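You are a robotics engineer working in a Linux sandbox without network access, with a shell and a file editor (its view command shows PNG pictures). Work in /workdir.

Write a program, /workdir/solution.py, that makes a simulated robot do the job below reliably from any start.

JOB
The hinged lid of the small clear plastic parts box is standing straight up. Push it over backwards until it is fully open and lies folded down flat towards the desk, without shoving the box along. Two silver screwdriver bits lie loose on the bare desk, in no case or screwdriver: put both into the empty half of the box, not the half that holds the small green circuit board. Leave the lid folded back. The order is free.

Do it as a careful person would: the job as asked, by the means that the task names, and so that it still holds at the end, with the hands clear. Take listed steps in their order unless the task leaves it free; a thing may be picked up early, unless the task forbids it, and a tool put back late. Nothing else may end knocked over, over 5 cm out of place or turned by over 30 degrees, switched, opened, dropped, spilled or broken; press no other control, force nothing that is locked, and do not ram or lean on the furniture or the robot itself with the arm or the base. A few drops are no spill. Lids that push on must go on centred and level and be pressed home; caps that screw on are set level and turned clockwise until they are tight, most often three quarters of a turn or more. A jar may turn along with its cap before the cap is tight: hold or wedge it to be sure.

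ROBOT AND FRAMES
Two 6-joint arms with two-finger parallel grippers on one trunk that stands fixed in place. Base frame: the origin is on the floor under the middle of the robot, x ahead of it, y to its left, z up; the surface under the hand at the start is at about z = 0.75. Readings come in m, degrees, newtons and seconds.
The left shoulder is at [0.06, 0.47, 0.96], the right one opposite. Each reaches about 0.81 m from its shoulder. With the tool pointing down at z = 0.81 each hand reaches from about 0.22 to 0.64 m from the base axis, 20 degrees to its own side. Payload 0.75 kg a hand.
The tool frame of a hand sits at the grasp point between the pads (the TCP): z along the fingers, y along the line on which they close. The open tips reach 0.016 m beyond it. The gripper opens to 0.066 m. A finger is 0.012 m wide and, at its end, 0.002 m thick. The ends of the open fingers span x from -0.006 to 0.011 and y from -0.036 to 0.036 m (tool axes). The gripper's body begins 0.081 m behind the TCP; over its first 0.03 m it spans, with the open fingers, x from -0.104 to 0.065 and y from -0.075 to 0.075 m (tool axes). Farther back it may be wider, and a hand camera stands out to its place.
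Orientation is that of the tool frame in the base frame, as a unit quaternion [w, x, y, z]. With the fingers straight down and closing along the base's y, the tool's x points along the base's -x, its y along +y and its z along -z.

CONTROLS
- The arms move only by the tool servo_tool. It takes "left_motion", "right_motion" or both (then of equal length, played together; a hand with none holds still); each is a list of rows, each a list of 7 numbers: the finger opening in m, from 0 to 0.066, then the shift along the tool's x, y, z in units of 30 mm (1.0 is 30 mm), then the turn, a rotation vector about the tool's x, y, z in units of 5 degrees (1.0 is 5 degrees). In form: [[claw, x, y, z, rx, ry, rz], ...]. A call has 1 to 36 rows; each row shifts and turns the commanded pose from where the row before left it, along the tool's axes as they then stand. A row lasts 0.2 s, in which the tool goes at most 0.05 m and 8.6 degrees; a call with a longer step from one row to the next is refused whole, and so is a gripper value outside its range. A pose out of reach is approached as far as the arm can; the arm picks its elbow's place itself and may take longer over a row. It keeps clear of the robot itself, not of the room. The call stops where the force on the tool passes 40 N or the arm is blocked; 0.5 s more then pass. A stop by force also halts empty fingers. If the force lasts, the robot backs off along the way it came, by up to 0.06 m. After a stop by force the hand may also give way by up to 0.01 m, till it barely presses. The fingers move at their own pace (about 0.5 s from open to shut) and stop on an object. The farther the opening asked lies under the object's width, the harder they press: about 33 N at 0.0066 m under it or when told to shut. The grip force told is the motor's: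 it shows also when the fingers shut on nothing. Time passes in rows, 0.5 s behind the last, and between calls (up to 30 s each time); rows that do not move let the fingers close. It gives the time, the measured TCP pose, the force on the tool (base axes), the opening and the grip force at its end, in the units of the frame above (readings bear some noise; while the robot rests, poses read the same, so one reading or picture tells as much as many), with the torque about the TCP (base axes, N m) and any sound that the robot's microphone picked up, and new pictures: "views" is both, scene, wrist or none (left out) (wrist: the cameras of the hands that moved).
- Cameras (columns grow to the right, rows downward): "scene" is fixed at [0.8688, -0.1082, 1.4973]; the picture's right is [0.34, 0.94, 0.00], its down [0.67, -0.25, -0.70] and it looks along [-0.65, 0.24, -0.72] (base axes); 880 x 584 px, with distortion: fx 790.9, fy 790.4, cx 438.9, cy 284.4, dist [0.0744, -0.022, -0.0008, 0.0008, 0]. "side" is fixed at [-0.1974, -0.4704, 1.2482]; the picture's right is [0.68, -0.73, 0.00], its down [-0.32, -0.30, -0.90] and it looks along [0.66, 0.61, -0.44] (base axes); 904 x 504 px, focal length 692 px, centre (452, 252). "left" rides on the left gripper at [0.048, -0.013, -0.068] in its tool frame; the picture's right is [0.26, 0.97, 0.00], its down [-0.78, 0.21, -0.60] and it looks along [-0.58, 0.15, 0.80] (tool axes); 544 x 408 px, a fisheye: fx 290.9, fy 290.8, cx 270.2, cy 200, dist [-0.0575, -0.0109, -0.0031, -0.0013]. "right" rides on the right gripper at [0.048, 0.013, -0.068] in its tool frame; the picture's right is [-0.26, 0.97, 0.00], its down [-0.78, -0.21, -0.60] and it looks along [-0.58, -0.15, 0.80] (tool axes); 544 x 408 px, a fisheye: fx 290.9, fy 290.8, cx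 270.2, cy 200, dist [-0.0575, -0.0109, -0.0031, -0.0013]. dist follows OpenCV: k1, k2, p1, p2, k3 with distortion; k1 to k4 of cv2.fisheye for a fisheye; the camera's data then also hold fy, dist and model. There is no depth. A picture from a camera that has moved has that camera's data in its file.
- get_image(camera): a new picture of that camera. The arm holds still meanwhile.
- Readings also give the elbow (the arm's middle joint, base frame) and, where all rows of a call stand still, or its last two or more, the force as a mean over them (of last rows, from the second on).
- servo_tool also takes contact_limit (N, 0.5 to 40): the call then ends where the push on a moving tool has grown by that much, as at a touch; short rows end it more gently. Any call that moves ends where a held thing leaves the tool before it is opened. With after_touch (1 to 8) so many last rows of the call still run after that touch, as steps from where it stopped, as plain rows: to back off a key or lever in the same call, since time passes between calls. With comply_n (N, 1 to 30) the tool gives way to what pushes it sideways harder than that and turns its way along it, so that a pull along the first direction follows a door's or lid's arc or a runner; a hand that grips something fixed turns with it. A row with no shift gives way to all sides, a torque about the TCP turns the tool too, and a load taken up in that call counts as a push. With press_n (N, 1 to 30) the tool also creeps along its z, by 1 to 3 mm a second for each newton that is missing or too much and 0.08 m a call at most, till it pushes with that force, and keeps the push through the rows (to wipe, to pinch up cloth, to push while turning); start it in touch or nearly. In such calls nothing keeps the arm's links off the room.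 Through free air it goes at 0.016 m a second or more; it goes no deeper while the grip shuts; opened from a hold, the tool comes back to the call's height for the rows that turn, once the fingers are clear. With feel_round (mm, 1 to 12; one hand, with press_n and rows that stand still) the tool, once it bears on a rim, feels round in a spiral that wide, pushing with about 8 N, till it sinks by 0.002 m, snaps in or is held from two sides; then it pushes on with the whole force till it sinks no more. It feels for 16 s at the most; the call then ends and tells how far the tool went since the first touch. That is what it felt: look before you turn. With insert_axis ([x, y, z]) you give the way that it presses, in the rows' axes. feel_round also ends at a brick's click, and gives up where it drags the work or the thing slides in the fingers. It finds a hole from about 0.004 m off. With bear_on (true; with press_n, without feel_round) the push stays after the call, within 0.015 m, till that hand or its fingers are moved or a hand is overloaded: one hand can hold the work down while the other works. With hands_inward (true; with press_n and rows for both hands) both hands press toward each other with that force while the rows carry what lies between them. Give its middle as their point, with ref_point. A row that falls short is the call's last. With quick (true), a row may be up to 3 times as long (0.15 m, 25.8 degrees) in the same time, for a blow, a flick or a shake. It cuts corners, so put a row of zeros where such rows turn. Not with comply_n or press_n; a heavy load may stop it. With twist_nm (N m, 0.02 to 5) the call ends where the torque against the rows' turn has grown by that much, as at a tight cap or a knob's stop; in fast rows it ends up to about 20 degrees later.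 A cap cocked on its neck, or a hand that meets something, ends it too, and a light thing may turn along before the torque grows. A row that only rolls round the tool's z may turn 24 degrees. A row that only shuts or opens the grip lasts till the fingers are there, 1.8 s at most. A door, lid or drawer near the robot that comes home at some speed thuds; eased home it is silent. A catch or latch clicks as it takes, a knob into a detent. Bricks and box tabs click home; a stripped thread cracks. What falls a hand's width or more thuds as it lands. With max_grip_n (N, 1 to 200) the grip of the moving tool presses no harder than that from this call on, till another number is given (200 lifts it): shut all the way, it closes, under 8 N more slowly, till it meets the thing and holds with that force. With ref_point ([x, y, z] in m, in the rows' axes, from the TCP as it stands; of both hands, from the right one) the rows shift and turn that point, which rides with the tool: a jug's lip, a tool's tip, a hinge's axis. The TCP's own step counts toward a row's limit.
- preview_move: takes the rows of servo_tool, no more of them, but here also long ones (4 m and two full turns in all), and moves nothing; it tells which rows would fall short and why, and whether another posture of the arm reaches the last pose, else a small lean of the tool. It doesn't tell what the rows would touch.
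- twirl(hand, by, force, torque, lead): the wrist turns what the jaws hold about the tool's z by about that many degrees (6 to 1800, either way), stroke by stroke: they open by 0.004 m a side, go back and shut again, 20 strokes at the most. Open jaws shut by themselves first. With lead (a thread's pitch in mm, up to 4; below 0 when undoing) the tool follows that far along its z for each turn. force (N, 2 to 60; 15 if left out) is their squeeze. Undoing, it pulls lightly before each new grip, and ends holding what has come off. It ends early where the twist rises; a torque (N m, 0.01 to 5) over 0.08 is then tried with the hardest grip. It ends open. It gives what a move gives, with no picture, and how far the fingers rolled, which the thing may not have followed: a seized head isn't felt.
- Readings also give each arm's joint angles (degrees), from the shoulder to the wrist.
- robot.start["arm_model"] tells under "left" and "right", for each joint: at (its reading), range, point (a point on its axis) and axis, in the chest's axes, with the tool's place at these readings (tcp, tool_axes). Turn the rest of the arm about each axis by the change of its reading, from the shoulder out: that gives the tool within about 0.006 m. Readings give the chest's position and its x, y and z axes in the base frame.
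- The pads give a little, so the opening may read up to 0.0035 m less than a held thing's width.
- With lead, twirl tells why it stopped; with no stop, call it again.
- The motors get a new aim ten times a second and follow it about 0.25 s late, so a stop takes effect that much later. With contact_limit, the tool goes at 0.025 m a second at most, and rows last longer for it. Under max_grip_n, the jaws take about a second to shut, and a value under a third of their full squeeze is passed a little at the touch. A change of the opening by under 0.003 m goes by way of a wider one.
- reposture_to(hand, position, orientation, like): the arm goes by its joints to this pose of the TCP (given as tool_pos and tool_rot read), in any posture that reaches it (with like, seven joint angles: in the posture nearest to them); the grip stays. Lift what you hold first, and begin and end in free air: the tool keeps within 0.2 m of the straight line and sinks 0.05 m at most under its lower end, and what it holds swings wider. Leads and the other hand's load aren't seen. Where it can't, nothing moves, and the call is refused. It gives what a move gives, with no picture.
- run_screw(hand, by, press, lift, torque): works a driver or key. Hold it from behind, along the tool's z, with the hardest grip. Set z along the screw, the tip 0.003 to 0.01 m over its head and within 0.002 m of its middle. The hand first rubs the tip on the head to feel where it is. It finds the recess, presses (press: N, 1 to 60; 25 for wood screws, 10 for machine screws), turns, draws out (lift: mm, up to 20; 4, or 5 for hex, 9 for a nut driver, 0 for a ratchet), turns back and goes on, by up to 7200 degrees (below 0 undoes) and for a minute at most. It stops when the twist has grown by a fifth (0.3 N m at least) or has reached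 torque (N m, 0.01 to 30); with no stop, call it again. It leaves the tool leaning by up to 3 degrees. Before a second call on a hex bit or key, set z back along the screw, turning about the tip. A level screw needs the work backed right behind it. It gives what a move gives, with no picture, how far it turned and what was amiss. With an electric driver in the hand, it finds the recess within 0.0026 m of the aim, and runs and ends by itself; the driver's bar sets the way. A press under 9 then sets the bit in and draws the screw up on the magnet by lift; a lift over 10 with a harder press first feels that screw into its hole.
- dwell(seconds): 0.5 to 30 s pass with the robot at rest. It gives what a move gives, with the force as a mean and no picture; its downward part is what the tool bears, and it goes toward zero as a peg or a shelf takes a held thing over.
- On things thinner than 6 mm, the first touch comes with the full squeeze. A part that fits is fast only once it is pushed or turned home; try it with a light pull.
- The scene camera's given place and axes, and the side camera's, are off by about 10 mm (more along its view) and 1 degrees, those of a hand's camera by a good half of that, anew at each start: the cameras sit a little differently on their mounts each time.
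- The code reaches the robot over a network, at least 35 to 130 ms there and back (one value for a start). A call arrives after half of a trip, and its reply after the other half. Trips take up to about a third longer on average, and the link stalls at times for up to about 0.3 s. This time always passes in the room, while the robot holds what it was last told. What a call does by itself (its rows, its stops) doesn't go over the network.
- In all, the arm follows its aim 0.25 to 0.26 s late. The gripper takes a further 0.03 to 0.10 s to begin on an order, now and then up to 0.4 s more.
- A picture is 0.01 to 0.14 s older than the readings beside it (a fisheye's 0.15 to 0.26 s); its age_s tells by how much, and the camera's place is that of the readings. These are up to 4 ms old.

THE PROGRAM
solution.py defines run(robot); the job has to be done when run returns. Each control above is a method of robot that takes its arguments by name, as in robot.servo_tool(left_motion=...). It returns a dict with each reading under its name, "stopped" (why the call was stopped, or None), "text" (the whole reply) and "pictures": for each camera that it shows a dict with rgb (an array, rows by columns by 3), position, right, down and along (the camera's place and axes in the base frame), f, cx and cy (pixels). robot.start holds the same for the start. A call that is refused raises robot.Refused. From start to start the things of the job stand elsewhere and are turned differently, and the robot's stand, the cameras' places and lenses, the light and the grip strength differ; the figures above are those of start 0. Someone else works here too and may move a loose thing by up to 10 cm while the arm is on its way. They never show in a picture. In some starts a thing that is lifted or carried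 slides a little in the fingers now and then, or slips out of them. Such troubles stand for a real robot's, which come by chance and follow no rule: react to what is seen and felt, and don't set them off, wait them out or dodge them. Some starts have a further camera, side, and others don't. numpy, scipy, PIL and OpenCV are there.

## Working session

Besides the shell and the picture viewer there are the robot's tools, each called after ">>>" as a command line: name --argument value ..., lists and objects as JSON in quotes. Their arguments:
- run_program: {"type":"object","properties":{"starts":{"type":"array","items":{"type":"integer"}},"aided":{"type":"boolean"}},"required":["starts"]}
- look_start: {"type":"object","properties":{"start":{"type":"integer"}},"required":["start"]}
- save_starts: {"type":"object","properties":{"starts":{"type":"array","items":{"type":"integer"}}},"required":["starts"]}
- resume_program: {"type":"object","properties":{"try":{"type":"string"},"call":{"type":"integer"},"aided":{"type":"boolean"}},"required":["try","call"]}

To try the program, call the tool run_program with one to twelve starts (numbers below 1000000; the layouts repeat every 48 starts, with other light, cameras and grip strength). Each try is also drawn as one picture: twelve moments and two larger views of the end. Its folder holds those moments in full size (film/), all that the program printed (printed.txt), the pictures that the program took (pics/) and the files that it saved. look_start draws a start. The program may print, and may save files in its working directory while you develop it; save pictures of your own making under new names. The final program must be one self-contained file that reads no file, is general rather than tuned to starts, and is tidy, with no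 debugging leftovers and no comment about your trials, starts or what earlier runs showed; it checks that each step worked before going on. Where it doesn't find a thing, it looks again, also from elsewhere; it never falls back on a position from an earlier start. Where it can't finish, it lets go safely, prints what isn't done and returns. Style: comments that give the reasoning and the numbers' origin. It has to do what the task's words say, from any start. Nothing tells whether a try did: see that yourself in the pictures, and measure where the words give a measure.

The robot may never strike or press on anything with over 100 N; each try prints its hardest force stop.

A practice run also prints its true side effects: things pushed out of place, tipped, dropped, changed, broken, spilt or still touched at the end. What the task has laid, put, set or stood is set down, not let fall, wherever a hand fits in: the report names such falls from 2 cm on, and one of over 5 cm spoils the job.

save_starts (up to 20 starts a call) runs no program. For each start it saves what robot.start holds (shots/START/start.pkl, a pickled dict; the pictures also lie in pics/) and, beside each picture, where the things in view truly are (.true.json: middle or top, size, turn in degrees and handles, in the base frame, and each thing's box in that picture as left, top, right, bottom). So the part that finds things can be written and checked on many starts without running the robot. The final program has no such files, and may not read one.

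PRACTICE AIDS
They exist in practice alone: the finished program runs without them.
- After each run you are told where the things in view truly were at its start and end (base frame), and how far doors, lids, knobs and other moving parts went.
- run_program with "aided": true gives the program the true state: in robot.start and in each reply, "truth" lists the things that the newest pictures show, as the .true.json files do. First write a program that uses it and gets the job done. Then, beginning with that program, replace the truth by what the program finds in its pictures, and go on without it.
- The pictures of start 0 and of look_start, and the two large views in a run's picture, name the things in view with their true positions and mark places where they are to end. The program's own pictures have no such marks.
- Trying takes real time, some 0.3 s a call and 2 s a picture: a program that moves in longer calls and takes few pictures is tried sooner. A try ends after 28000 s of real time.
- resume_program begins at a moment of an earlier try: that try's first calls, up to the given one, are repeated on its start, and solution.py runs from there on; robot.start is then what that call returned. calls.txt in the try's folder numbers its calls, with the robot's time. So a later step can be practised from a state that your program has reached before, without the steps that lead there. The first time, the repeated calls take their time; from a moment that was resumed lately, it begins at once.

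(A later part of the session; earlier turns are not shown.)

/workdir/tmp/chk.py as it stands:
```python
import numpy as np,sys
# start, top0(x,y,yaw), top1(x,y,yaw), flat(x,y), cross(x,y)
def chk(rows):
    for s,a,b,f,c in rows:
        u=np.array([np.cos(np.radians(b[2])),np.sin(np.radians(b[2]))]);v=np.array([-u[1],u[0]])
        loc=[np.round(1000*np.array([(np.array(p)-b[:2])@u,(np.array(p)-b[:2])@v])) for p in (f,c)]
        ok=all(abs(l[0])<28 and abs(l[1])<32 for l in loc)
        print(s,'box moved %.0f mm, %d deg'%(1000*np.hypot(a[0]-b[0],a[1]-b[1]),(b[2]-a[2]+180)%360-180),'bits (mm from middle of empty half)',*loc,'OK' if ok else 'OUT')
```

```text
truly, parts that move: clear parts box lid turns from 0 (shut) to 170 (open) degrees: 94.8 at the start, 94.8 to 170 on the way, 170 at the end; rear right second propeller blade turns from 0 (shut) to 360 (open) degrees: -0 at the start, -0 to -0 on the way, -0 at the end; front right second propeller blade turns from 0 (shut) to 360 (open) degrees: -0 at the start, -0 to -0 on the way, -0 at the end; rear right first propeller blade turns from 0 (shut) to 360 (open) degrees: 0 at the start, 0 to 0 on the way, 0 at the end; tool roll pocket flap turns from 150 (shut) to 0 (open) degrees: -0 at the start, -0 to -0 on the way, -0 at the end; rear right motor turns from 0 (shut) to 360 (open) degrees: 0 at the start, 0 to 0 on the way, 0 at the end; front right motor turns from 0 (shut) to 360 (open) degrees: 0 at the start, 0 to 0 on the way, 0 at the end; battery door turns from 75 (shut) to 0 (open) degrees: -0 at the start, -0 to -0 on the way, -0 at the end
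Setback: the box is no longer where it was.
Done: the lid lies flat and both bits are in the box.

start 483039: the program ran to its end; ended at 202 s after 141 calls; force stops 0; side effects: none; picture: runs/041_start483039/film.png
truly, at the start (base frame, m): clear parts box lid middle [0.385, 0.042, 0.811], turned to 94.8 degrees (shut 0.0, open 170.0); 1.8 mm flat bit middle [0.349, -0.127, 0.752], turned -60.0 degrees; clear parts box top [0.416, 0.002, 0.752], turned 2.0 degrees; 1.8 mm cross bit middle [0.556, 0.304, 0.752], turned 174.0 degrees; front right second propeller blade middle [0.446, 0.282, 0.821], turned to -0.0 degrees (shut 0.0, open 360.0); front right motor middle [0.438, 0.312, 0.815], turned to 0.0 degrees (shut 0.0, open 360.0); rear right first propeller blade middle [0.339, 0.298, 0.8], turned to 0.0 degrees (shut 0.0, open 360.0); rear right second propeller blade middle [0.313, 0.264, 0.8], turned to -0.0 degrees (shut 0.0, open 360.0); front right first propeller blade middle [0.463, 0.32, 0.821], turned to -0.0 degrees (shut 0.0, open 360.0); rear right motor middle [0.312, 0.297, 0.794], turned to 0.0 degrees (shut 0.0, open 360.0); front right drone arm middle [0.432, 0.326, 0.801], turned to 0.0 degrees (shut 0.0, open 100.0); rear right drone arm middle [0.323, 0.319, 0.785], turned to 0.0 degrees (shut 0.0, open 100.0); drone power button middle [0.374, 0.37, 0.786], slid to -0.0 (shut 0.0, open 0.001); pry tool middle [0.411, 0.212, 0.771], turned -90.0 degrees; battery door middle [0.341, 0.257, 0.76], turned to -0.0 degrees (shut 75.0, open 0.0); soldering station middle [0.385, -0.25, 0.796], turned 90.0 degrees
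truly, at the end (base frame, m): clear parts box lid middle [0.381, 0.077, 0.78], turned to 170.0 degrees (shut 0.0, open 170.0); 1.8 mm flat bit middle [0.427, -0.008, 0.754], turned 2.0 degrees; clear parts box top [0.414, 0.002, 0.752], turned 2.0 degrees; 1.8 mm cross bit middle [0.409, 0.012, 0.754], turned -177.0 degrees; rear right first propeller blade middle [0.339, 0.298, 0.8], turned to 0.0 degrees (shut 0.0, open 360.0); soldering station plug middle [0.422, -0.46, 0.835], turned -180.0 degrees; rear right motor middle [0.312, 0.297, 0.794], turned to 0.0 degrees (shut 0.0, open 360.0); rear right drone arm middle [0.323, 0.319, 0.785], turned to 0.0 degrees (shut 0.0, open 100.0); front right motor middle [0.438, 0.312, 0.815], turned to 0.0 degrees (shut 0.0, open 360.0); rear right second propeller blade middle [0.313, 0.264, 0.8], turned to -0.0 degrees (shut 0.0, open 360.0); front left second propeller blade middle [0.409, 0.46, 0.821], turned to 0.0 degrees (shut 0.0, open 360.0); camera drone middle [0.387, 0.395, 0.789], turned -87.0 degrees; front right drone arm middle [0.432, 0.326, 0.801], turned to 0.0 degrees (shut 0.0, open 100.0); front right second propeller blade middle [0.446, 0.282, 0.821], turned to -0.0 degrees (shut 0.0, open 360.0); front right first propeller blade middle [0.463, 0.32, 0.821], turned to -0.0 degrees (shut 0.0, open 360.0); rear left first propeller blade middle [0.302, 0.452, 0.799], turned to 0.0 degrees (shut 0.0, open 360.0)
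truly, parts that move: clear parts box lid turns from 0 (shut) to 170 (open) degrees: 94.8 at the start, 94.8 to 170 on the way, 170 at the end; front right second propeller blade turns from 0 (shut) to 360 (open) degrees: -0 at the start, -0 to -0 on the way, -0 at the end; front right motor turns from 0 (shut) to 360 (open) degrees: 0 at the start, 0 to 0 on the way, 0 at the end; rear right first propeller blade turns from 0 (shut) to 360 (open) degrees: 0 at the start, 0 to 0 on the way, 0 at the end; rear right second propeller blade turns from 0 (shut) to 360 (open) degrees: -0 at the start, -0 to -0 on the way, -0 at the end; front right first propeller blade turns from 0 (shut) to 360 (open) degrees: -0 at the start, -0 to -0 on the way, -0 at the end; rear right motor turns from 0 (shut) to 360 (open) degrees: 0 at the start, 0 to 0 on the way, 0 at the end; front right drone arm turns from 0 (shut) to 100 (open) degrees: 0 at the start, 0 to 0 on the way, 0 at the end
Done: the lid lies flat and both bits are in the box.

start 822989: the program ran to its end; ended at 240 s after 174 calls; force stops 0; side effects: none; picture: runs/041_start822989/film.png
truly, at the start (base frame, m): clear parts box lid middle [0.478, -0.071, 0.811], turned to 94.8 degrees (shut 0.0, open 170.0); 1.8 mm flat bit middle [0.399, -0.227, 0.752], turned -60.0 degrees; clear parts box top [0.507, -0.112, 0.752], turned 0.0 degrees; 1.8 mm cross bit middle [0.606, 0.204, 0.752], turned 174.0 degrees; rear right second propeller blade middle [0.363, 0.164, 0.8], turned to -0.0 degrees (shut 0.0, open 360.0); rear right motor middle [0.362, 0.197, 0.794], turned to 0.0 degrees (shut 0.0, open 360.0); rear right first propeller blade middle [0.389, 0.198, 0.8], turned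 to 0.0 degrees (shut 0.0, open 360.0); rear right drone arm middle [0.373, 0.219, 0.785], turned to 0.0 degrees (shut 0.0, open 100.0); battery door middle [0.391, 0.157, 0.76], turned to -0.0 degrees (shut 75.0, open 0.0); front right second propeller blade middle [0.496, 0.182, 0.821], turned to -0.0 degrees (shut 0.0, open 360.0); front right motor middle [0.488, 0.212, 0.815], turned to 0.0 degrees (shut 0.0, open 360.0); 3.2 mm nut driver bit middle [0.348, 0.263, 0.767], turned -89.0 degrees; front right drone arm middle [0.482, 0.226, 0.801], turned to 0.0 degrees (shut 0.0, open 100.0); pry tool middle [0.461, 0.112, 0.771], turned -90.0 degrees; 4 mm nut driver bit middle [0.348, 0.272, 0.767], turned -89.0 degrees; drone power button middle [0.424, 0.27, 0.786], slid to -0.0 (shut 0.0, open 0.001)
truly, at the end (base frame, m): clear parts box lid middle [0.477, -0.036, 0.78], turned to 170.0 degrees (shut 0.0, open 170.0); 1.8 mm flat bit middle [0.52, -0.114, 0.754], turned 6.0 degrees; clear parts box top [0.508, -0.112, 0.752], turned 0.0 degrees; 1.8 mm cross bit middle [0.504, -0.109, 0.754], turned -178.0 degrees; chipped propeller blade middle [0.333, 0.348, 0.8], turned to -0.0 degrees (shut 0.0, open 360.0); rear left first propeller blade middle [0.352, 0.352, 0.799], turned to 0.0 degrees (shut 0.0, open 360.0); rear left motor middle [0.342, 0.377, 0.793], turned to 0.0 degrees (shut 0.0, open 360.0); rear left drone arm middle [0.357, 0.359, 0.784], turned to 0.0 degrees (shut 0.0, open 100.0); front left second propeller blade middle [0.459, 0.36, 0.821], turned to 0.0 degrees (shut 0.0, open 360.0); front left first propeller blade middle [0.46, 0.369, 0.819], turned to 0.0 degrees (shut 0.0, open 360.0); soldering station middle [0.435, -0.35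, 0.796], turned 90.0 degrees; 4.8 mm nut driver bit middle [0.352, 0.325, 0.767], turned -89.0 degrees; front left motor middle [0.471, 0.388, 0.814], turned to -0.0 degrees (shut 0.0, open 360.0); 5 mm nut driver bit middle [0.351, 0.316, 0.767], turned -89.0 degrees; 6 mm nut driver bit middle [0.35, 0.307, 0.767], turned -89.0 degrees; 5.5 mm nut driver bit middle [0.351, 0.298, 0.767], turned -89.0 degrees
truly, parts that move: clear parts box lid turns from 0 (shut) to 170 (open) degrees: 94.8 at the start, 94.8 to 170 on the way, 170 at the end; rear right second propeller blade turns from 0 (shut) to 360 (open) degrees: -0 at the start, -0 to -0 on the way, -0 at the end; rear right motor turns from 0 (shut) to 360 (open) degrees: 0 at the start, 0 to 0 on the way, 0 at the end; rear right first propeller blade turns from 0 (shut) to 360 (open) degrees: 0 at the start, 0 to 0 on the way, 0 at the end; rear right drone arm turns from 0 (shut) to 100 (open) degrees: 0 at the start, 0 to 0 on the way, 0 at the end; battery door turns from 75 (shut) to 0 (open) degrees: -0 at the start, -0 to -0 on the way, -0 at the end; front right second propeller blade turns from 0 (shut) to 360 (open) degrees: -0 at the start, -0 to -0 on the way, -0 at the end; front right motor turns from 0 (shut) to 360 (open) degrees: 0 at the start, 0 to 0 on the way, 0 at the end
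Done: the lid lies flat and both bits are in the box.

start 637633: the program ran to its end; ended at 346 s after 234 calls; force stops 0; side effects: none; picture: runs/041_start637633/film.png
truly, at the start (base frame, m): clear parts box lid middle [0.393, -0.148, 0.811], turned to 94.8 degrees (shut 0.0, open 170.0); 1.8 mm flat bit middle [0.349, -0.177, 0.752], turned -60.0 degrees; clear parts box top [0.362, -0.108, 0.752], turned -178.0 degrees; 1.8 mm cross bit middle [0.556, 0.254, 0.752], turned 174.0 degrees; tool roll pocket flap middle [0.377, 0.091, 0.758], turned to -0.0 degrees (shut 150.0, open 0.0); rear right second propeller blade middle [0.313, 0.214, 0.8], turned to -0.0 degrees (shut 0.0, open 360.0); pry tool middle [0.411, 0.162, 0.771], turned -90.0 degrees; front right second propeller blade middle [0.446, 0.232, 0.821], turned to -0.0 degrees (shut 0.0, open 360.0); small bit case middle [0.458, 0.12, 0.757], turned -61.0 degrees; rear right first propeller blade middle [0.339, 0.248, 0.8], turned to 0.0 degrees (shut 0.0, open 360.0); 3.2 mm hex bit middle [0.493, 0.104, 0.765], turned -61.0 degrees; battery door middle [0.341, 0.207, 0.76], turned to -0.0 degrees (shut 75.0, open 0.0); rear right motor middle [0.312, 0.247, 0.794], turned to 0.0 degrees (shut 0.0, open 360.0); 2.7 mm hex bit middle [0.489, 0.132, 0.765], turned -61.0 degrees; 3.1 mm star bit middle [0.492, 0.126, 0.765], turned -61.0 degrees; 3.2 mm star bit middle [0.495, 0.12, 0.765], turned -61.0 degrees
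truly, at the end (base frame, m): clear parts box lid middle [0.391, -0.184, 0.78], turned to 170.0 degrees (shut 0.0, open 170.0); 1.8 mm flat bit middle [0.348, -0.113, 0.754], turned -175.0 degrees; clear parts box top [0.358, -0.109, 0.752], turned -178.0 degrees; 1.8 mm cross bit middle [0.378, -0.128, 0.754], turned 10.0 degrees; front left second propeller blade middle [0.409, 0.409, 0.821], turned to 0.0 degrees (shut 0.0, open 360.0); front left first propeller blade middle [0.41, 0.419, 0.819], turned to 0.0 degrees (shut 0.0, open 360.0); rear left first propeller blade middle [0.303, 0.402, 0.799], turned to 0.0 degrees (shut 0.0, open 360.0); chipped propeller blade middle [0.283, 0.398, 0.8], turned to -0.0 degrees (shut 0.0, open 360.0); front left motor middle [0.421, 0.438, 0.814], turned to -0.0 degrees (shut 0.0, open 360.0); camera drone middle [0.387, 0.344, 0.789], turned -87.0 degrees; rear left motor middle [0.292, 0.427, 0.793], turned to 0.0 degrees (shut 0.0, open 360.0); rear left drone arm middle [0.307, 0.409, 0.784], turned to 0.0 degrees (shut 0.0, open 100.0); soldering station middle [0.385, -0.3, 0.796], turned 90.0 degrees; front left drone arm middle [0.417, 0.424, 0.8], turned to 0.0 degrees (shut 0.0, open 100.0); 6 mm nut driver bit middle [0.3, 0.357, 0.767], turned -89.0 degrees; 5.5 mm nut driver bit middle [0.301, 0.348, 0.767], turned -89.0 degrees
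truly, parts that move: clear parts box lid turns from 0 (shut) to 170 (open) degrees: 94.8 at the start, 65.5 to 170 on the way, 170 at the end; tool roll pocket flap turns from 150 (shut) to 0 (open) degrees: -0 at the start, -0 to -0 on the way, -0 at the end; rear right second propeller blade turns from 0 (shut) to 360 (open) degrees: -0 at the start, -0 to -0 on the way, -0 at the end; front right second propeller blade turns from 0 (shut) to 360 (open) degrees: -0 at the start, -0 to -0 on the way, -0 at the end; rear right first propeller blade turns from 0 (shut) to 360 (open) degrees: 0 at the start, 0 to 0 on the way, 0 at the end; battery door turns from 75 (shut) to 0 (open) degrees: -0 at the start, -0 to -0 on the way, -0 at the end; rear right motor turns from 0 (shut) to 360 (open) degrees: 0 at the start, 0 to 0 on the way, 0 at the end; soldering station power button slides from 0 (shut) to 2 (open) mm: -0 at the start, -0 to -0 on the way, -0 at the end
Done: the lid lies flat and both bits are in the box.

start 902097: the program ran to its end; ended at 272 s after 185 calls; force stops 0; side effects: none; picture: runs/041_start902097/film.png
truly, at the start (base frame, m): clear parts box lid middle [0.495, 0.019, 0.811], turned to 94.8 degrees (shut 0.0, open 170.0); 1.8 mm flat bit middle [0.349, -0.127, 0.752], turned -60.0 degrees; clear parts box top [0.521, -0.025, 0.752], turned -5.0 degrees; 1.8 mm cross bit middle [0.556, 0.304, 0.752], turned 174.0 degrees; front right second propeller blade middle [0.446, 0.282, 0.821], turned to -0.0 degrees (shut 0.0, open 360.0); rear right second propeller blade middle [0.313, 0.264, 0.8], turned to -0.0 degrees (shut 0.0, open 360.0); rear right first propeller blade middle [0.339, 0.298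, 0.8], turned to 0.0 degrees (shut 0.0, open 360.0); front right motor middle [0.438, 0.312, 0.815], turned to 0.0 degrees (shut 0.0, open 360.0); front right first propeller blade middle [0.463, 0.32, 0.821], turned to -0.0 degrees (shut 0.0, open 360.0); pry tool middle [0.411, 0.212, 0.771], turned -90.0 degrees; rear right motor middle [0.312, 0.297, 0.794], turned to 0.0 degrees (shut 0.0, open 360.0); front right drone arm middle [0.432, 0.326, 0.801], turned to 0.0 degrees (shut 0.0, open 100.0); tool roll pocket flap middle [0.377, 0.141, 0.758], turned to -0.0 degrees (shut 150.0, open 0.0); battery door middle [0.341, 0.257, 0.76], turned to -0.0 degrees (shut 75.0, open 0.0); drone top cover middle [0.411, 0.263, 0.766], turned 97.0 degrees; rear right drone arm middle [0.323, 0.319, 0.785], turned to 0.0 degrees (shut 0.0, open 100.0)
truly, at the end (base frame, m): clear parts box lid middle [0.494, 0.054, 0.78], turned to 170.0 degrees (shut 0.0, open 170.0); 1.8 mm flat bit middle [0.535, -0.022, 0.754], turned 12.0 degrees; clear parts box top [0.518, -0.025, 0.752], turned -5.0 degrees; 1.8 mm cross bit middle [0.544, -0.027, 0.754], turned 1.0 degrees; soldering station plug middle [0.422, -0.46, 0.835], turned 180.0 degrees; rear right first propeller blade middle [0.339, 0.298, 0.8], turned to 0.0 degrees (shut 0.0, open 360.0); rear right motor middle [0.312, 0.297, 0.794], turned to 0.0 degrees (shut 0.0, open 360.0); rear right drone arm middle [0.323, 0.319, 0.785], turned to 0.0 degrees (shut 0.0, open 100.0); front right motor middle [0.438, 0.312, 0.815], turned to 0.0 degrees (shut 0.0, open 360.0); front left second propeller blade middle [0.409, 0.459, 0.821], turned to 0.0 degrees (shut 0.0, open 360.0); camera drone middle [0.387, 0.394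, 0.789], turned -87.0 degrees; rear right second propeller blade middle [0.313, 0.264, 0.8], turned to -0.0 degrees (shut 0.0, open 360.0); rear left first propeller blade middle [0.303, 0.452, 0.799], turned to 0.0 degrees (shut 0.0, open 360.0); chipped propeller blade middle [0.283, 0.448, 0.8], turned to -0.0 degrees (shut 0.0, open 360.0); front right drone arm middle [0.432, 0.326, 0.801], turned to 0.0 degrees (shut 0.0, open 100.0); front left first propeller blade middle [0.41, 0.469, 0.819], turned to 0.0 degrees (shut 0.0, open 360.0)
truly, parts that move: clear parts box lid turns from 0 (shut) to 170 (open) degrees: 94.8 at the start, 94.8 to 170 on the way, 170 at the end; front right second propeller blade turns from 0 (shut) to 360 (open) degrees: -0 at the start, -0 to -0 on the way, -0 at the end; rear right second propeller blade turns from 0 (shut) to 360 (open) degrees: -0 at the start, -0 to -0 on the way, -0 at the end; rear right first propeller blade turns from 0 (shut) to 360 (open) degrees: 0 at the start, 0 to 0 on the way, 0 at the end; front right motor turns from 0 (shut) to 360 (open) degrees: 0 at the start, 0 to 0 on the way, 0 at the end; front right first propeller blade turns from 0 (shut) to 360 (open) degrees: -0 at the start, -0 to -0 on the way, -0 at the end; rear right motor turns from 0 (shut) to 360 (open) degrees: 0 at the start, 0 to 0 on the way, 0 at the end; front right drone arm turns from 0 (shut) to 100 (open) degrees: 0 at the start, 0 to 0 on the way, 0 at the end
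Done: the lid lies flat and both bits are in the box.

start 654041: the program ran to its end; ended at 204 s after 139 calls; force stops 0; side effects: none; picture: runs/041_start654041/film.png
truly, at the start (base frame, m): clear parts box lid middle [0.365, 0.08, 0.811], turned to 94.9 degrees (shut 0.0, open 170.0); 1.8 mm flat bit middle [0.299, -0.127, 0.752], turned -60.0 degrees; clear parts box top [0.393, 0.037, 0.752], turned -2.0 degrees; 1.8 mm cross bit middle [0.506, 0.304, 0.752], turned 174.0 degrees; clear parts box middle [0.363, 0.038, 0.761], turned -2.0 degrees; spare motor board middle [0.333, 0.041, 0.755], turned 88.0 degrees; front right first propeller blade middle [0.413, 0.32, 0.821], turned to -0.0 degrees (shut 0.0, open 360.0); screw of the front right first propeller blade middle [0.388, 0.315, 0.822], turned -90.0 degrees; front right motor middle [0.388, 0.312, 0.815], turned to 0.0 degrees (shut 0.0, open 360.0); front right second propeller blade middle [0.396, 0.282, 0.821], turned to -0.0 degrees (shut 0.0, open 360.0); soldering station middle [0.335, -0.25, 0.796], turned 90.0 degrees; front left second propeller blade middle [0.359, 0.459, 0.821], turned to 0.0 degrees (shut 0.0, open 360.0); temperature dial middle [0.403, -0.23, 0.775], turned to -0.0 degrees (shut -60.0, open 60.0); front left first propeller blade middle [0.36, 0.469, 0.819], turned to 0.0 degrees (shut 0.0, open 360.0); front right drone arm middle [0.382, 0.326, 0.801], turned to 0.0 degrees (shut 0.0, open 100.0); drone camera middle [0.401, 0.404, 0.791], turned to 0.0 degrees (shut 0.0, open -85.0)
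truly, at the end (base frame, m): clear parts box lid middle [0.368, 0.113, 0.78], turned to 170.0 degrees (shut 0.0, open 170.0); 1.8 mm flat bit middle [0.403, 0.027, 0.754], turned 0.0 degrees; clear parts box top [0.396, 0.037, 0.752], turned -1.0 degrees; 1.8 mm cross bit middle [0.394, 0.038, 0.754], turned -180.0 degrees; soldering station plug middle [0.372, -0.46, 0.835], turned 180.0 degrees; front right motor middle [0.388, 0.312, 0.815], turned to 0.0 degrees (shut 0.0, open 360.0); front right first propeller blade middle [0.413, 0.32, 0.821], turned to -0.0 degrees (shut 0.0, open 360.0); front left second propeller blade middle [0.359, 0.46, 0.821], turned to 0.0 degrees (shut 0.0, open 360.0); front right second propeller blade middle [0.396, 0.282, 0.821], turned to -0.0 degrees (shut 0.0, open 360.0); front right drone arm middle [0.382, 0.326, 0.801], turned to -0.0 degrees (shut 0.0, open 100.0); front left first propeller blade middle [0.36, 0.469, 0.819], turned to 0.0 degrees (shut 0.0, open 360.0); camera drone middle [0.337, 0.395, 0.789], turned -87.0 degrees; rear right first propeller blade middle [0.289, 0.298, 0.8], turned to 0.0 degrees (shut 0.0, open 360.0); drone camera middle [0.401, 0.404, 0.791], turned to 0.0 degrees (shut 0.0, open -85.0); front left motor middle [0.371, 0.488, 0.814], turned to -0.0 degrees (shut 0.0, open 360.0); rear right drone arm middle [0.273, 0.319, 0.785], turned to -0.0 degrees (shut 0.0, open 100.0)
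truly, parts that move: clear parts box lid turns from 0 (shut) to 170 (open) degrees: 94.9 at the start, 94.9 to 170 on the way, 170 at the end; front right first propeller blade turns from 0 (shut) to 360 (open) degrees: -0 at the start, -0 to -0 on the way, -0 at the end; front right motor turns from 0 (shut) to 360 (open) degrees: 0 at the start, 0 to 0 on the way, 0 at the end; front right second propeller blade turns from 0 (shut) to 360 (open) degrees: -0 at the start, -0 to -0 on the way, -0 at the end; front left second propeller blade turns from 0 (shut) to 360 (open) degrees: 0 at the start, 0 to 0 on the way, 0 at the end; temperature dial turns from -60 (shut) to 60 (open) degrees: -0 at the start, -0 to -0 on the way, -0 at the end; front left first propeller blade turns from 0 (shut) to 360 (open) degrees: 0 at the start, 0 to 0 on the way, 0 at the end; front right drone arm turns from 0 (shut) to 100 (open) degrees: 0 at the start, 0 to 0 on the way, -0 at the end
Done: the lid lies flat and both bits are in the box.

start 921308: the program ran to its end; ended at 212 s after 144 calls; force stops 0; side effects: none; picture: runs/041_start921308/film.png
truly, at the start (base frame, m): clear parts box lid middle [0.429, -0.078, 0.811], turned to 94.8 degrees (shut 0.0, open 170.0); 1.8 mm flat bit middle [0.349, -0.177, 0.752], turned -60.0 degrees; clear parts box top [0.388, -0.048, 0.752], turned -162.0 degrees; 1.8 mm cross bit middle [0.556, 0.254, 0.752], turned 174.0 degrees; soldering station middle [0.385, -0.3, 0.796], turned 90.0 degrees; soldering station power button middle [0.445, -0.331, 0.783], slid to -0.0 (shut 0.0, open 0.002); temperature dial middle [0.453, -0.28, 0.775], turned to -0.0 degrees (shut -60.0, open 60.0);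 rear right second propeller blade middle [0.313, 0.214, 0.8], turned to -0.0 degrees (shut 0.0, open 360.0); tool roll pocket flap middle [0.377, 0.091, 0.758], turned to -0.0 degrees (shut 150.0, open 0.0); front right second propeller blade middle [0.446, 0.232, 0.821], turned to -0.0 degrees (shut 0.0, open 360.0); pry tool middle [0.411, 0.162, 0.771], turned -90.0 degrees; rear right first propeller blade middle [0.339, 0.248, 0.8], turned to 0.0 degrees (shut 0.0, open 360.0); rear right motor middle [0.312, 0.247, 0.794], turned to 0.0 degrees (shut 0.0, open 360.0); soldering station plug middle [0.422, -0.51, 0.835], turned 180.0 degrees; front right motor middle [0.438, 0.262, 0.815], turned to 0.0 degrees (shut 0.0, open 360.0); soldering station cord middle [0.403, -0.44, 0.762]
truly, at the end (base frame, m): clear parts box lid middle [0.438, -0.111, 0.78], turned to 170.0 degrees (shut 0.0, open 170.0); 1.8 mm flat bit middle [0.386, -0.066, 0.754], turned 19.0 degrees; clear parts box top [0.386, -0.048, 0.752], turned -162.0 degrees; 1.8 mm cross bit middle [0.416, -0.058, 0.754], turned -160.0 degrees; front left second propeller blade middle [0.409, 0.409, 0.821], turned to 0.0 degrees (shut 0.0, open 360.0); front left first propeller blade middle [0.41, 0.419, 0.819], turned to 0.0 degrees (shut 0.0, open 360.0); rear left first propeller blade middle [0.303, 0.402, 0.799], turned to 0.0 degrees (shut 0.0, open 360.0); chipped propeller blade middle [0.283, 0.398, 0.8], turned to -0.0 degrees (shut 0.0, open 360.0); front left motor middle [0.421, 0.438, 0.814], turned to -0.0 degrees (shut 0.0, open 360.0); soldering station middle [0.385, -0.3, 0.796], turned 90.0 degrees; rear left motor middle [0.292, 0.427, 0.793], turned to 0.0 degrees (shut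 0.0, open 360.0); camera drone middle [0.387, 0.344, 0.789], turned -87.0 degrees; rear left drone arm middle [0.307, 0.409, 0.784], turned to 0.0 degrees (shut 0.0, open 100.0); front left drone arm middle [0.417, 0.424, 0.8], turned to 0.0 degrees (shut 0.0, open 100.0); 6 mm nut driver bit middle [0.3, 0.357, 0.767], turned -89.0 degrees; 5 mm nut driver bit middle [0.301, 0.366, 0.767], turned -89.0 degrees
truly, parts that move: clear parts box lid turns from 0 (shut) to 170 (open) degrees: 94.8 at the start, 94.8 to 170 on the way, 170 at the end; soldering station power button slides from 0 (shut) to 2 (open) mm: -0 at the start, -0 to -0 on the way, -0 at the end; temperature dial turns from -60 (shut) to 60 (open) degrees: -0 at the start, -0 to -0 on the way, -0 at the end; rear right second propeller blade turns from 0 (shut) to 360 (open) degrees: -0 at the start, -0 to -0 on the way, -0 at the end; tool roll pocket flap turns from 150 (shut) to 0 (open) degrees: -0 at the start, -0 to -0 on the way, -0 at the end; front right second propeller blade turns from 0 (shut) to 360 (open) degrees: -0 at the start, -0 to -0 on the way, -0 at the end; rear right first propeller blade turns from 0 (shut) to 360 (open) degrees: 0 at the start, 0 to 0 on the way, 0 at the end; rear right motor turns from 0 (shut) to 360 (open) degrees: 0 at the start, 0 to 0 on the way, 0 at the end
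Done: the lid lies flat and both bits are in the box.

start 490630: the program ran to its end; ended at 196 s after 141 calls; force stops 0; side effects: none; picture: runs/041_start490630/film.png
truly, at the start (base frame, m): clear parts box lid middle [0.426, -0.034, 0.811], turned to 94.8 degrees (shut 0.0, open 170.0); 1.8 mm flat bit middle [0.349, -0.127, 0.752], turned -60.0 degrees; clear parts box top [0.379, -0.054, 0.752], turned -103.0 degrees; 1.8 mm cross bit middle [0.556, 0.304, 0.752], turned 174.0 degrees; rear right second propeller blade middle [0.313, 0.264, 0.8], turned to -0.0 degrees (shut 0.0, open 360.0); soldering station middle [0.385, -0.25, 0.796], turned 90.0 degrees; rear right first propeller blade middle [0.339, 0.298, 0.8], turned to 0.0 degrees (shut 0.0, open 360.0); rear right motor middle [0.312, 0.297, 0.794], turned to 0.0 degrees (shut 0.0, open 360.0); front right second propeller blade middle [0.446, 0.282, 0.821], turned to -0.0 degrees (shut 0.0, open 360.0); tool roll pocket flap middle [0.377, 0.141, 0.758], turned to -0.0 degrees (shut 150.0, open 0.0); pry tool middle [0.411, 0.212, 0.771], turned -90.0 degrees; front right motor middle [0.438, 0.312, 0.815], turned to 0.0 degrees (shut 0.0, open 360.0); battery door middle [0.341, 0.257, 0.76], turned to -0.0 degrees (shut 75.0, open 0.0); rear right drone arm middle [0.323, 0.319, 0.785], turned to 0.0 degrees (shut 0.0, open 100.0); temperature dial middle [0.453, -0.23, 0.775], turned to -0.0 degrees (shut -60.0, open 60.0); soldering station power button middle [0.445, -0.281, 0.783], slid to -0.0 (shut 0.0, open 0.002)
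truly, at the end (base frame, m): clear parts box lid middle [0.46, -0.04, 0.78], turned to 170.0 degrees (shut 0.0, open 170.0); 1.8 mm flat bit middle [0.364, -0.043, 0.754], turned 79.0 degrees; clear parts box top [0.38, -0.053, 0.752], turned -102.0 degrees; 1.8 mm cross bit middle [0.372, -0.062, 0.754], turned -100.0 degrees; soldering station plug middle [0.422, -0.46, 0.835], turned 180.0 degrees; rear right first propeller blade middle [0.339, 0.298, 0.8], turned to 0.0 degrees (shut 0.0, open 360.0); rear right motor middle [0.312, 0.297, 0.794], turned to 0.0 degrees (shut 0.0, open 360.0); rear right drone arm middle [0.323, 0.319, 0.785], turned to 0.0 degrees (shut 0.0, open 100.0); front right motor middle [0.438, 0.312, 0.815], turned to 0.0 degrees (shut 0.0, open 360.0); rear right second propeller blade middle [0.313, 0.264, 0.8], turned to -0.0 degrees (shut 0.0, open 360.0); front left second propeller blade middle [0.409, 0.459, 0.821], turned to 0.0 degrees (shut 0.0, open 360.0); camera drone middle [0.387, 0.394, 0.789], turned -87.0 degrees; rear left first propeller blade middle [0.303, 0.452, 0.799], turned to 0.0 degrees (shut 0.0, open 360.0); chipped propeller blade middle [0.283, 0.448, 0.8], turned to -0.0 degrees (shut 0.0, open 360.0); front right drone arm middle [0.432, 0.326, 0.801], turned to 0.0 degrees (shut 0.0, open 100.0); front right first propeller blade middle [0.463, 0.32, 0.821], turned to -0.0 degrees (shut 0.0, open 360.0)
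truly, parts that move: clear parts box lid turns from 0 (shut) to 170 (open) degrees: 94.8 at the start, 94.8 to 170 on the way, 170 at the end; rear right second propeller blade turns from 0 (shut) to 360 (open) degrees: -0 at the start, -0 to -0 on the way, -0 at the end; rear right first propeller blade turns from 0 (shut) to 360 (open) degrees: 0 at the start, 0 to 0 on the way, 0 at the end; rear right motor turns from 0 (shut) to 360 (open) degrees: 0 at the start, 0 to 0 on the way, 0 at the end; front right second propeller blade turns from 0 (shut) to 360 (open) degrees: -0 at the start, -0 to -0 on the way, -0 at the end; tool roll pocket flap turns from 150 (shut) to 0 (open) degrees: -0 at the start, -0 to -0 on the way, -0 at the end; front right motor turns from 0 (shut) to 360 (open) degrees: 0 at the start, 0 to 0 on the way, 0 at the end; battery door turns from 75 (shut) to 0 (open) degrees: -0 at the start, -0 to -0 on the way, -0 at the end
Done: the lid lies flat and both bits are in the box.

start 823984: the program ran to its end; ended at 201 s after 140 calls; force stops 0; side effects: none; picture: runs/041_start823984/film.png
truly, at the start (base frame, m): clear parts box lid middle [0.425, -0.065, 0.811], turned to 94.8 degrees (shut 0.0, open 170.0); 1.8 mm flat bit middle [0.349, -0.177, 0.752], turned -60.0 degrees; clear parts box top [0.394, -0.025, 0.752], turned -178.0 degrees; 1.8 mm cross bit middle [0.556, 0.254, 0.752], turned 174.0 degrees; rear right second propeller blade middle [0.313, 0.214, 0.8], turned to -0.0 degrees (shut 0.0, open 360.0); front right second propeller blade middle [0.446, 0.232, 0.821], turned to -0.0 degrees (shut 0.0, open 360.0); rear right first propeller blade middle [0.339, 0.248, 0.8],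 turned to 0.0 degrees (shut 0.0, open 360.0); tool roll pocket flap middle [0.377, 0.091, 0.758], turned to -0.0 degrees (shut 150.0, open 0.0); pry tool middle [0.411, 0.162, 0.771], turned -90.0 degrees; rear right motor middle [0.312, 0.247, 0.794], turned to 0.0 degrees (shut 0.0, open 360.0); front right motor middle [0.438, 0.262, 0.815], turned to 0.0 degrees (shut 0.0, open 360.0); battery door middle [0.341, 0.207, 0.76], turned to -0.0 degrees (shut 75.0, open 0.0); drone top cover middle [0.41, 0.213, 0.766], turned 97.0 degrees; rear right drone arm middle [0.323, 0.269, 0.785], turned to 0.0 degrees (shut 0.0, open 100.0); small bit case middle [0.458, 0.12, 0.757], turned -61.0 degrees; front right first propeller blade middle [0.463, 0.27, 0.821], turned to -0.0 degrees (shut 0.0, open 360.0)
truly, at the end (base frame, m): clear parts box lid middle [0.423, -0.1, 0.78], turned to 170.0 degrees (shut 0.0, open 170.0); 1.8 mm flat bit middle [0.389, -0.041, 0.754], turned -177.0 degrees; clear parts box top [0.391, -0.025, 0.752], turned -178.0 degrees; 1.8 mm cross bit middle [0.404, -0.02, 0.754], turned -176.0 degrees; front left second propeller blade middle [0.409, 0.41, 0.821], turned to 0.0 degrees (shut 0.0, open 360.0); rear left first propeller blade middle [0.302, 0.402, 0.799], turned to 0.0 degrees (shut 0.0, open 360.0); front left first propeller blade middle [0.41, 0.419, 0.819], turned to 0.0 degrees (shut 0.0, open 360.0); chipped propeller blade middle [0.283, 0.398, 0.8], turned to -0.0 degrees (shut 0.0, open 360.0); camera drone middle [0.387, 0.345, 0.789], turned -87.0 degrees; soldering station middle [0.385, -0.3, 0.796], turned 90.0 degrees; rear left motor middle [0.292, 0.427, 0.793], turned to 0.0 degrees (shut 0.0, open 360.0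); front left motor middle [0.421, 0.438, 0.814], turned to -0.0 degrees (shut 0.0, open 360.0); rear left drone arm middle [0.307, 0.409, 0.784], turned to 0.0 degrees (shut 0.0, open 100.0); front left drone arm middle [0.417, 0.424, 0.8], turned to 0.0 degrees (shut 0.0, open 100.0); rear right first propeller blade middle [0.339, 0.248, 0.8], turned to 0.0 degrees (shut 0.0, open 360.0); 6 mm nut driver bit middle [0.3, 0.357, 0.767], turned -89.0 degrees
truly, parts that move: clear parts box lid turns from 0 (shut) to 170 (open) degrees: 94.8 at the start, 94.8 to 170 on the way, 170 at the end; rear right second propeller blade turns from 0 (shut) to 360 (open) degrees: -0 at the start, -0 to -0 on the way, -0 at the end; front right second propeller blade turns from 0 (shut) to 360 (open) degrees: -0 at the start, -0 to -0 on the way, -0 at the end; rear right first propeller blade turns from 0 (shut) to 360 (open) degrees: 0 at the start, 0 to 0 on the way, 0 at the end; tool roll pocket flap turns from 150 (shut) to 0 (open) degrees: -0 at the start, -0 to -0 on the way, -0 at the end; rear right motor turns from 0 (shut) to 360 (open) degrees: 0 at the start, 0 to 0 on the way, 0 at the end; front right motor turns from 0 (shut) to 360 (open) degrees: 0 at the start, 0 to 0 on the way, 0 at the end; battery door turns from 75 (shut) to 0 (open) degrees: -0 at the start, -0 to -0 on the way, -0 at the end
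Done: the lid lies flat and both bits are in the box.

start 265959: the program ran to its end; ended at 241 s after 163 calls; force stops 0; side effects: none; picture: runs/041_start265959/film.png
truly, at the start (base frame, m): clear parts box lid middle [0.434, -0.06, 0.811], turned to 94.8 degrees (shut 0.0, open 170.0); 1.8 mm flat bit middle [0.349, -0.177, 0.752], turned -60.0 degrees; clear parts box top [0.467, -0.021, 0.752], turned 105.0 degrees; 1.8 mm cross bit middle [0.556, 0.254, 0.752], turned 174.0 degrees; rear right second propeller blade middle [0.313, 0.214, 0.8], turned to -0.0 degrees (shut 0.0, open 360.0); screw of the rear right first propeller blade middle [0.312, 0.248, 0.801], turned -90.0 degrees; rear right first propeller blade middle [0.339, 0.248, 0.8], turned to 0.0 degrees (shut 0.0, open 360.0); front right second propeller blade middle [0.446, 0.232, 0.821], turned to -0.0 degrees (shut 0.0, open 360.0); rear right motor middle [0.312, 0.247, 0.794], turned to 0.0 degrees (shut 0.0, open 360.0); soldering station middle [0.385, -0.3, 0.796], turned 90.0 degrees; front right motor middle [0.438, 0.262, 0.815], turned to 0.0 degrees (shut 0.0, open 360.0); pry tool middle [0.411, 0.162, 0.771], turned -90.0 degrees; rear right drone arm middle [0.323, 0.269, 0.785], turned to 0.0 degrees (shut 0.0, open 100.0); front right first propeller blade middle [0.463, 0.27, 0.821], turned to -0.0 degrees (shut 0.0, open 360.0); battery door middle [0.341, 0.207, 0.76], turned to -0.0 degrees (shut 75.0, open 0.0); tool roll pocket flap middle [0.377, 0.091, 0.758], turned to -0.0 degrees (shut 150.0, open 0.0)
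truly, at the end (base frame, m): clear parts box lid middle [0.399, -0.065, 0.78], turned to 170.0 degrees (shut 0.0, open 170.0); 1.8 mm flat bit middle [0.462, 0.0, 0.754], turned 106.0 degrees; clear parts box top [0.465, -0.017, 0.752], turned 104.0 degrees; 1.8 mm cross bit middle [0.468, -0.023, 0.754], turned 105.0 degrees; front left second propeller blade middle [0.409, 0.409, 0.821], turned to 0.0 degrees (shut 0.0, open 360.0); front left first propeller blade middle [0.41, 0.419, 0.819], turned to 0.0 degrees (shut 0.0, open 360.0); rear left first propeller blade middle [0.303, 0.402, 0.799], turned to 0.0 degrees (shut 0.0, open 360.0); chipped propeller blade middle [0.283, 0.398, 0.8], turned to -0.0 degrees (shut 0.0, open 360.0); soldering station middle [0.385, -0.3, 0.796], turned 90.0 degrees; camera drone middle [0.387, 0.344, 0.789], turned -87.0 degrees; front left motor middle [0.421, 0.438, 0.814], turned to -0.0 degrees (shut 0.0, open 360.0); rear left motor middle [0.292, 0.427, 0.793], turned to 0.0 degrees (shut 0.0, open 360.0); rear left drone arm middle [0.307, 0.409, 0.784], turned to 0.0 degrees (shut 0.0, open 100.0); front left drone arm middle [0.417, 0.424, 0.8], turned to 0.0 degrees (shut 0.0, open 100.0); rear right first propeller blade middle [0.339, 0.248, 0.8], turned to 0.0 degrees (shut 0.0, open 360.0); 6 mm nut driver bit middle [0.3, 0.357, 0.767], turned -89.0 degrees
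truly, parts that move: clear parts box lid turns from 0 (shut) to 170 (open) degrees: 94.8 at the start, 94.8 to 170 on the way, 170 at the end; rear right second propeller blade turns from 0 (shut) to 360 (open) degrees: -0 at the start, -0 to -0 on the way, -0 at the end; rear right first propeller blade turns from 0 (shut) to 360 (open) degrees: 0 at the start, 0 to 0 on the way, 0 at the end; front right second propeller blade turns from 0 (shut) to 360 (open) degrees: -0 at the start, -0 to -0 on the way, -0 at the end; rear right motor turns from 0 (shut) to 360 (open) degrees: 0 at the start, 0 to 0 on the way, 0 at the end; front right motor turns from 0 (shut) to 360 (open) degrees: 0 at the start, 0 to 0 on the way, 0 at the end; rear right drone arm turns from 0 (shut) to 100 (open) degrees: 0 at the start, 0 to 0 on the way, 0 at the end; front right first propeller blade turns from 0 (shut) to 360 (open) degrees: -0 at the start, -0 to -0 on the way, -0 at the end
Setback: the box is no longer where it was.
Done: the lid lies flat and both bits are in the box.
```

```bash
cd /workdir/tmp && python -c "
from chk import chk
chk([
(380551,(.334,-.099,-7),(.333,-.099,-8),(.33,-.095),(.338,-.105)),
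(405082,(.329,-.119,-159),(.329,-.12,-160),(.321,-.124),(.342,-.128)),
(283203,(.469,-.011,85),(.469,-.011,85),(.452,.007),(.474,-.015)),
(483039,(.416,.002,2),(.414,.002,2),(.427,-.008),(.409,.012)),
(822989,(.507,-.112,0),(.508,-.112,0),(.52,-.114),(.504,-.109)),
(637633,(.362,-.108,-178),(.358,-.109,-178),(.348,-.113),(.378,-.128)),
(902097,(.521,-.025,-5),(.518,-.025,-5),(.535,-.022),(.544,-.027)),
(654041,(.393,.037,-2),(.396,.037,-1),(.403,.027),(.394,.038)),
(921308,(.388,-.048,-162),(.386,-.048,-162),(.386,-.066),(.416,-.058)),
(490630,(.379,-.054,-103),(.38,-.053,-102),(.364,-.043),(.372,-.062)),
(823984,(.394,-.025,-178),(.391,-.025,-178),(.389,-.041),(.404,-.02)),
(265959,(.467,-.021,105),(.465,-.017,104),(.462,0),(.468,-.023)),
])
"; cd /workdir; grep -H -v '^Done' runs/0{38,39,40,41}_*/printed.txt; echo; grep -l '^Done' runs/0{38,39,40,41}_*/printed.txt | wc -l; cmp solution.py tmp/solution_v11.py && echo unchanged; grep -n -i -E "open\(|pickle|truth|imwrite|\.save\(|start [0-9]|trial|run [0-9]" solution.py
```

```text
380551 box moved 1 mm, -1 deg bits (mm from middle of empty half) [-4.  4.] [ 6. -5.] OK
405082 box moved 1 mm, -1 deg bits (mm from middle of empty half) [9. 1.] [-9. 12.] OK
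283203 box moved 0 mm, 0 deg bits (mm from middle of empty half) [16. 19.] [-4. -5.] OK
483039 box moved 2 mm, 0 deg bits (mm from middle of empty half) [ 13. -10.] [-5. 10.] OK
822989 box moved 1 mm, 0 deg bits (mm from middle of empty half) [12. -2.] [-4.  3.] OK
637633 box moved 4 mm, 0 deg bits (mm from middle of empty half) [10.  4.] [-19.  20.] OK
902097 box moved 3 mm, 0 deg bits (mm from middle of empty half) [17.  4.] [26.  0.] OK
654041 box moved 3 mm, 1 deg bits (mm from middle of empty half) [  7. -10.] [-2.  1.] OK
921308 box moved 2 mm, 0 deg bits (mm from middle of empty half) [ 6. 17.] [-25.  19.] OK
490630 box moved 1 mm, 1 deg bits (mm from middle of empty half) [ -6. -18.] [10. -6.] OK
823984 box moved 3 mm, 0 deg bits (mm from middle of empty half) [ 3. 16.] [-13.  -5.] OK
265959 box moved 4 mm, -1 deg bits (mm from middle of empty half) [17. -1.] [-7. -1.] OK
runs/038_start129897/printed.txt:Setback: the box doesn't show in the same place twice.
runs/038_start325195/printed.txt:Setback: the bit is no longer where it was.
runs/038_start357056/printed.txt:Setback: the box is not in sight.
runs/040_start124416/printed.txt:Setback: the fingers missed the bit.
runs/040_start131965/printed.txt:Setback: the box is not in sight.
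runs/041_start265959/printed.txt:Setback: the box is no longer where it was.
runs/041_start283203/printed.txt:Setback: the box is no longer where it was.

48
unchanged
```

View /workdir/runs/041_start921308/film.png

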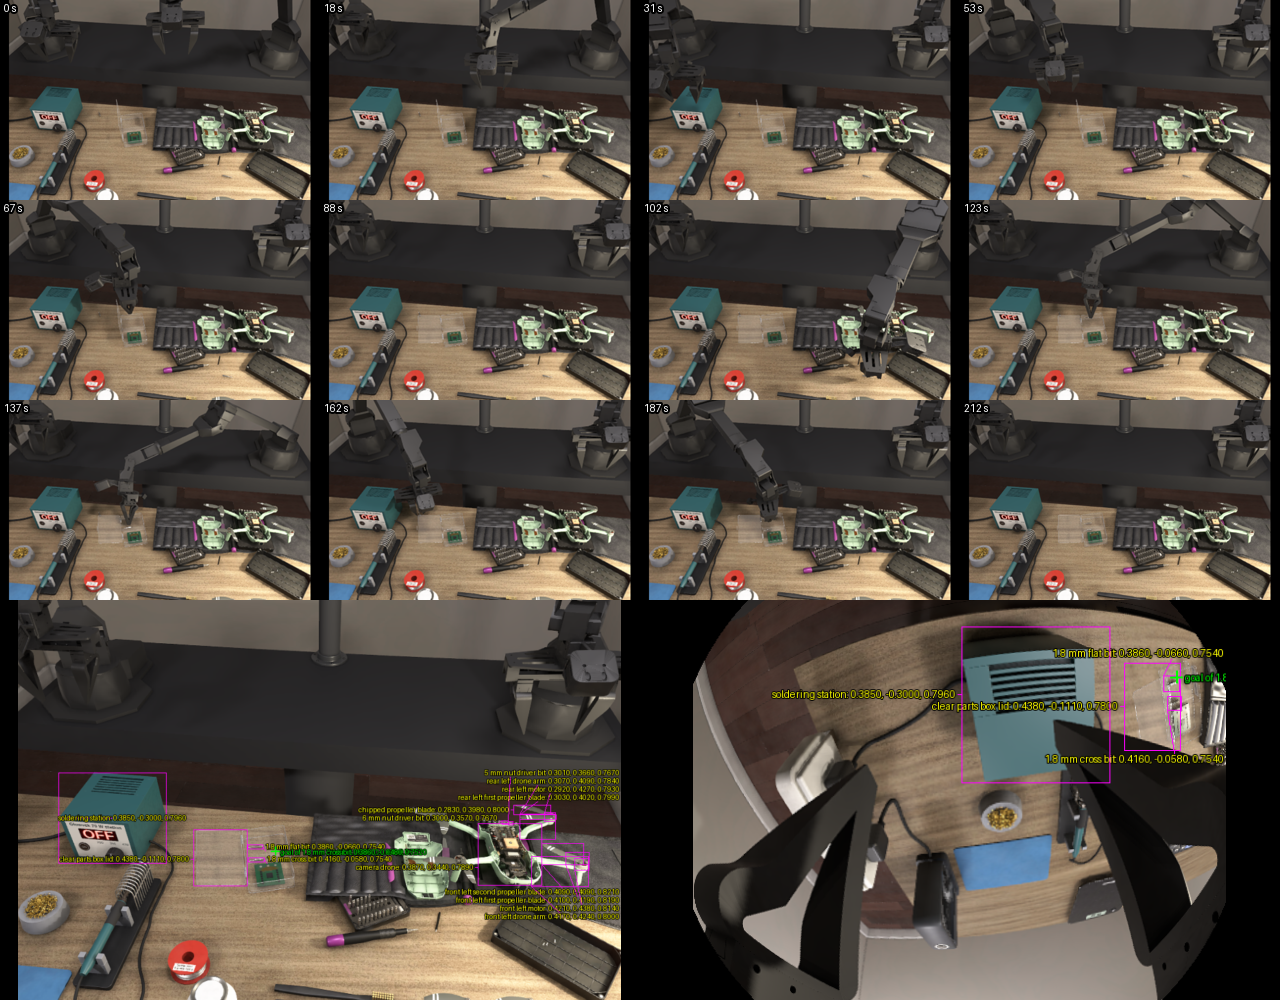

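```bash
cd /workdir; ls runs/041_start921308/pics/*.png | tail -8; ls runs/041_start902097/pics/*.png | tail -8; python - <<'E'
import glob, cv2, numpy as np
rows=[]
for s in (921308,902097):
    fs=[f for f in sorted(glob.glob(f'runs/041_start{s}/pics/*.png')) if 'left' in f or 'right' in f][-3:]
    print(fs)
    rows.append(np.hstack([cv2.imread(f) for f in fs]))
cv2.imwrite('tmp/last_views_041.png',np.vstack(rows))
E
```

```text
runs/041_start921308/pics/133_right.png
runs/041_start921308/pics/140_right.png
runs/041_start921308/pics/147_right.png
runs/041_start921308/pics/149_right.png
runs/041_start921308/pics/151_right.png
runs/041_start921308/pics/164_right.png
runs/041_start921308/pics/167_right.png
runs/041_start921308/pics/170_right.png
runs/041_start902097/pics/170_right.png
runs/041_start902097/pics/172_right.png
runs/041_start902097/pics/180_right.png
runs/041_start902097/pics/190_right.png
runs/041_start902097/pics/198_right.png
runs/041_start902097/pics/210_right.png
runs/041_start902097/pics/214_left.png
runs/041_start902097/pics/216_left.png
['runs/041_start921308/pics/164_right.png', 'runs/041_start921308/pics/167_right.png', 'runs/041_start921308/pics/170_right.png']
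['runs/041_start902097/pics/210_right.png', 'runs/041_start902097/pics/214_left.png', 'runs/041_start902097/pics/216_left.png']
```

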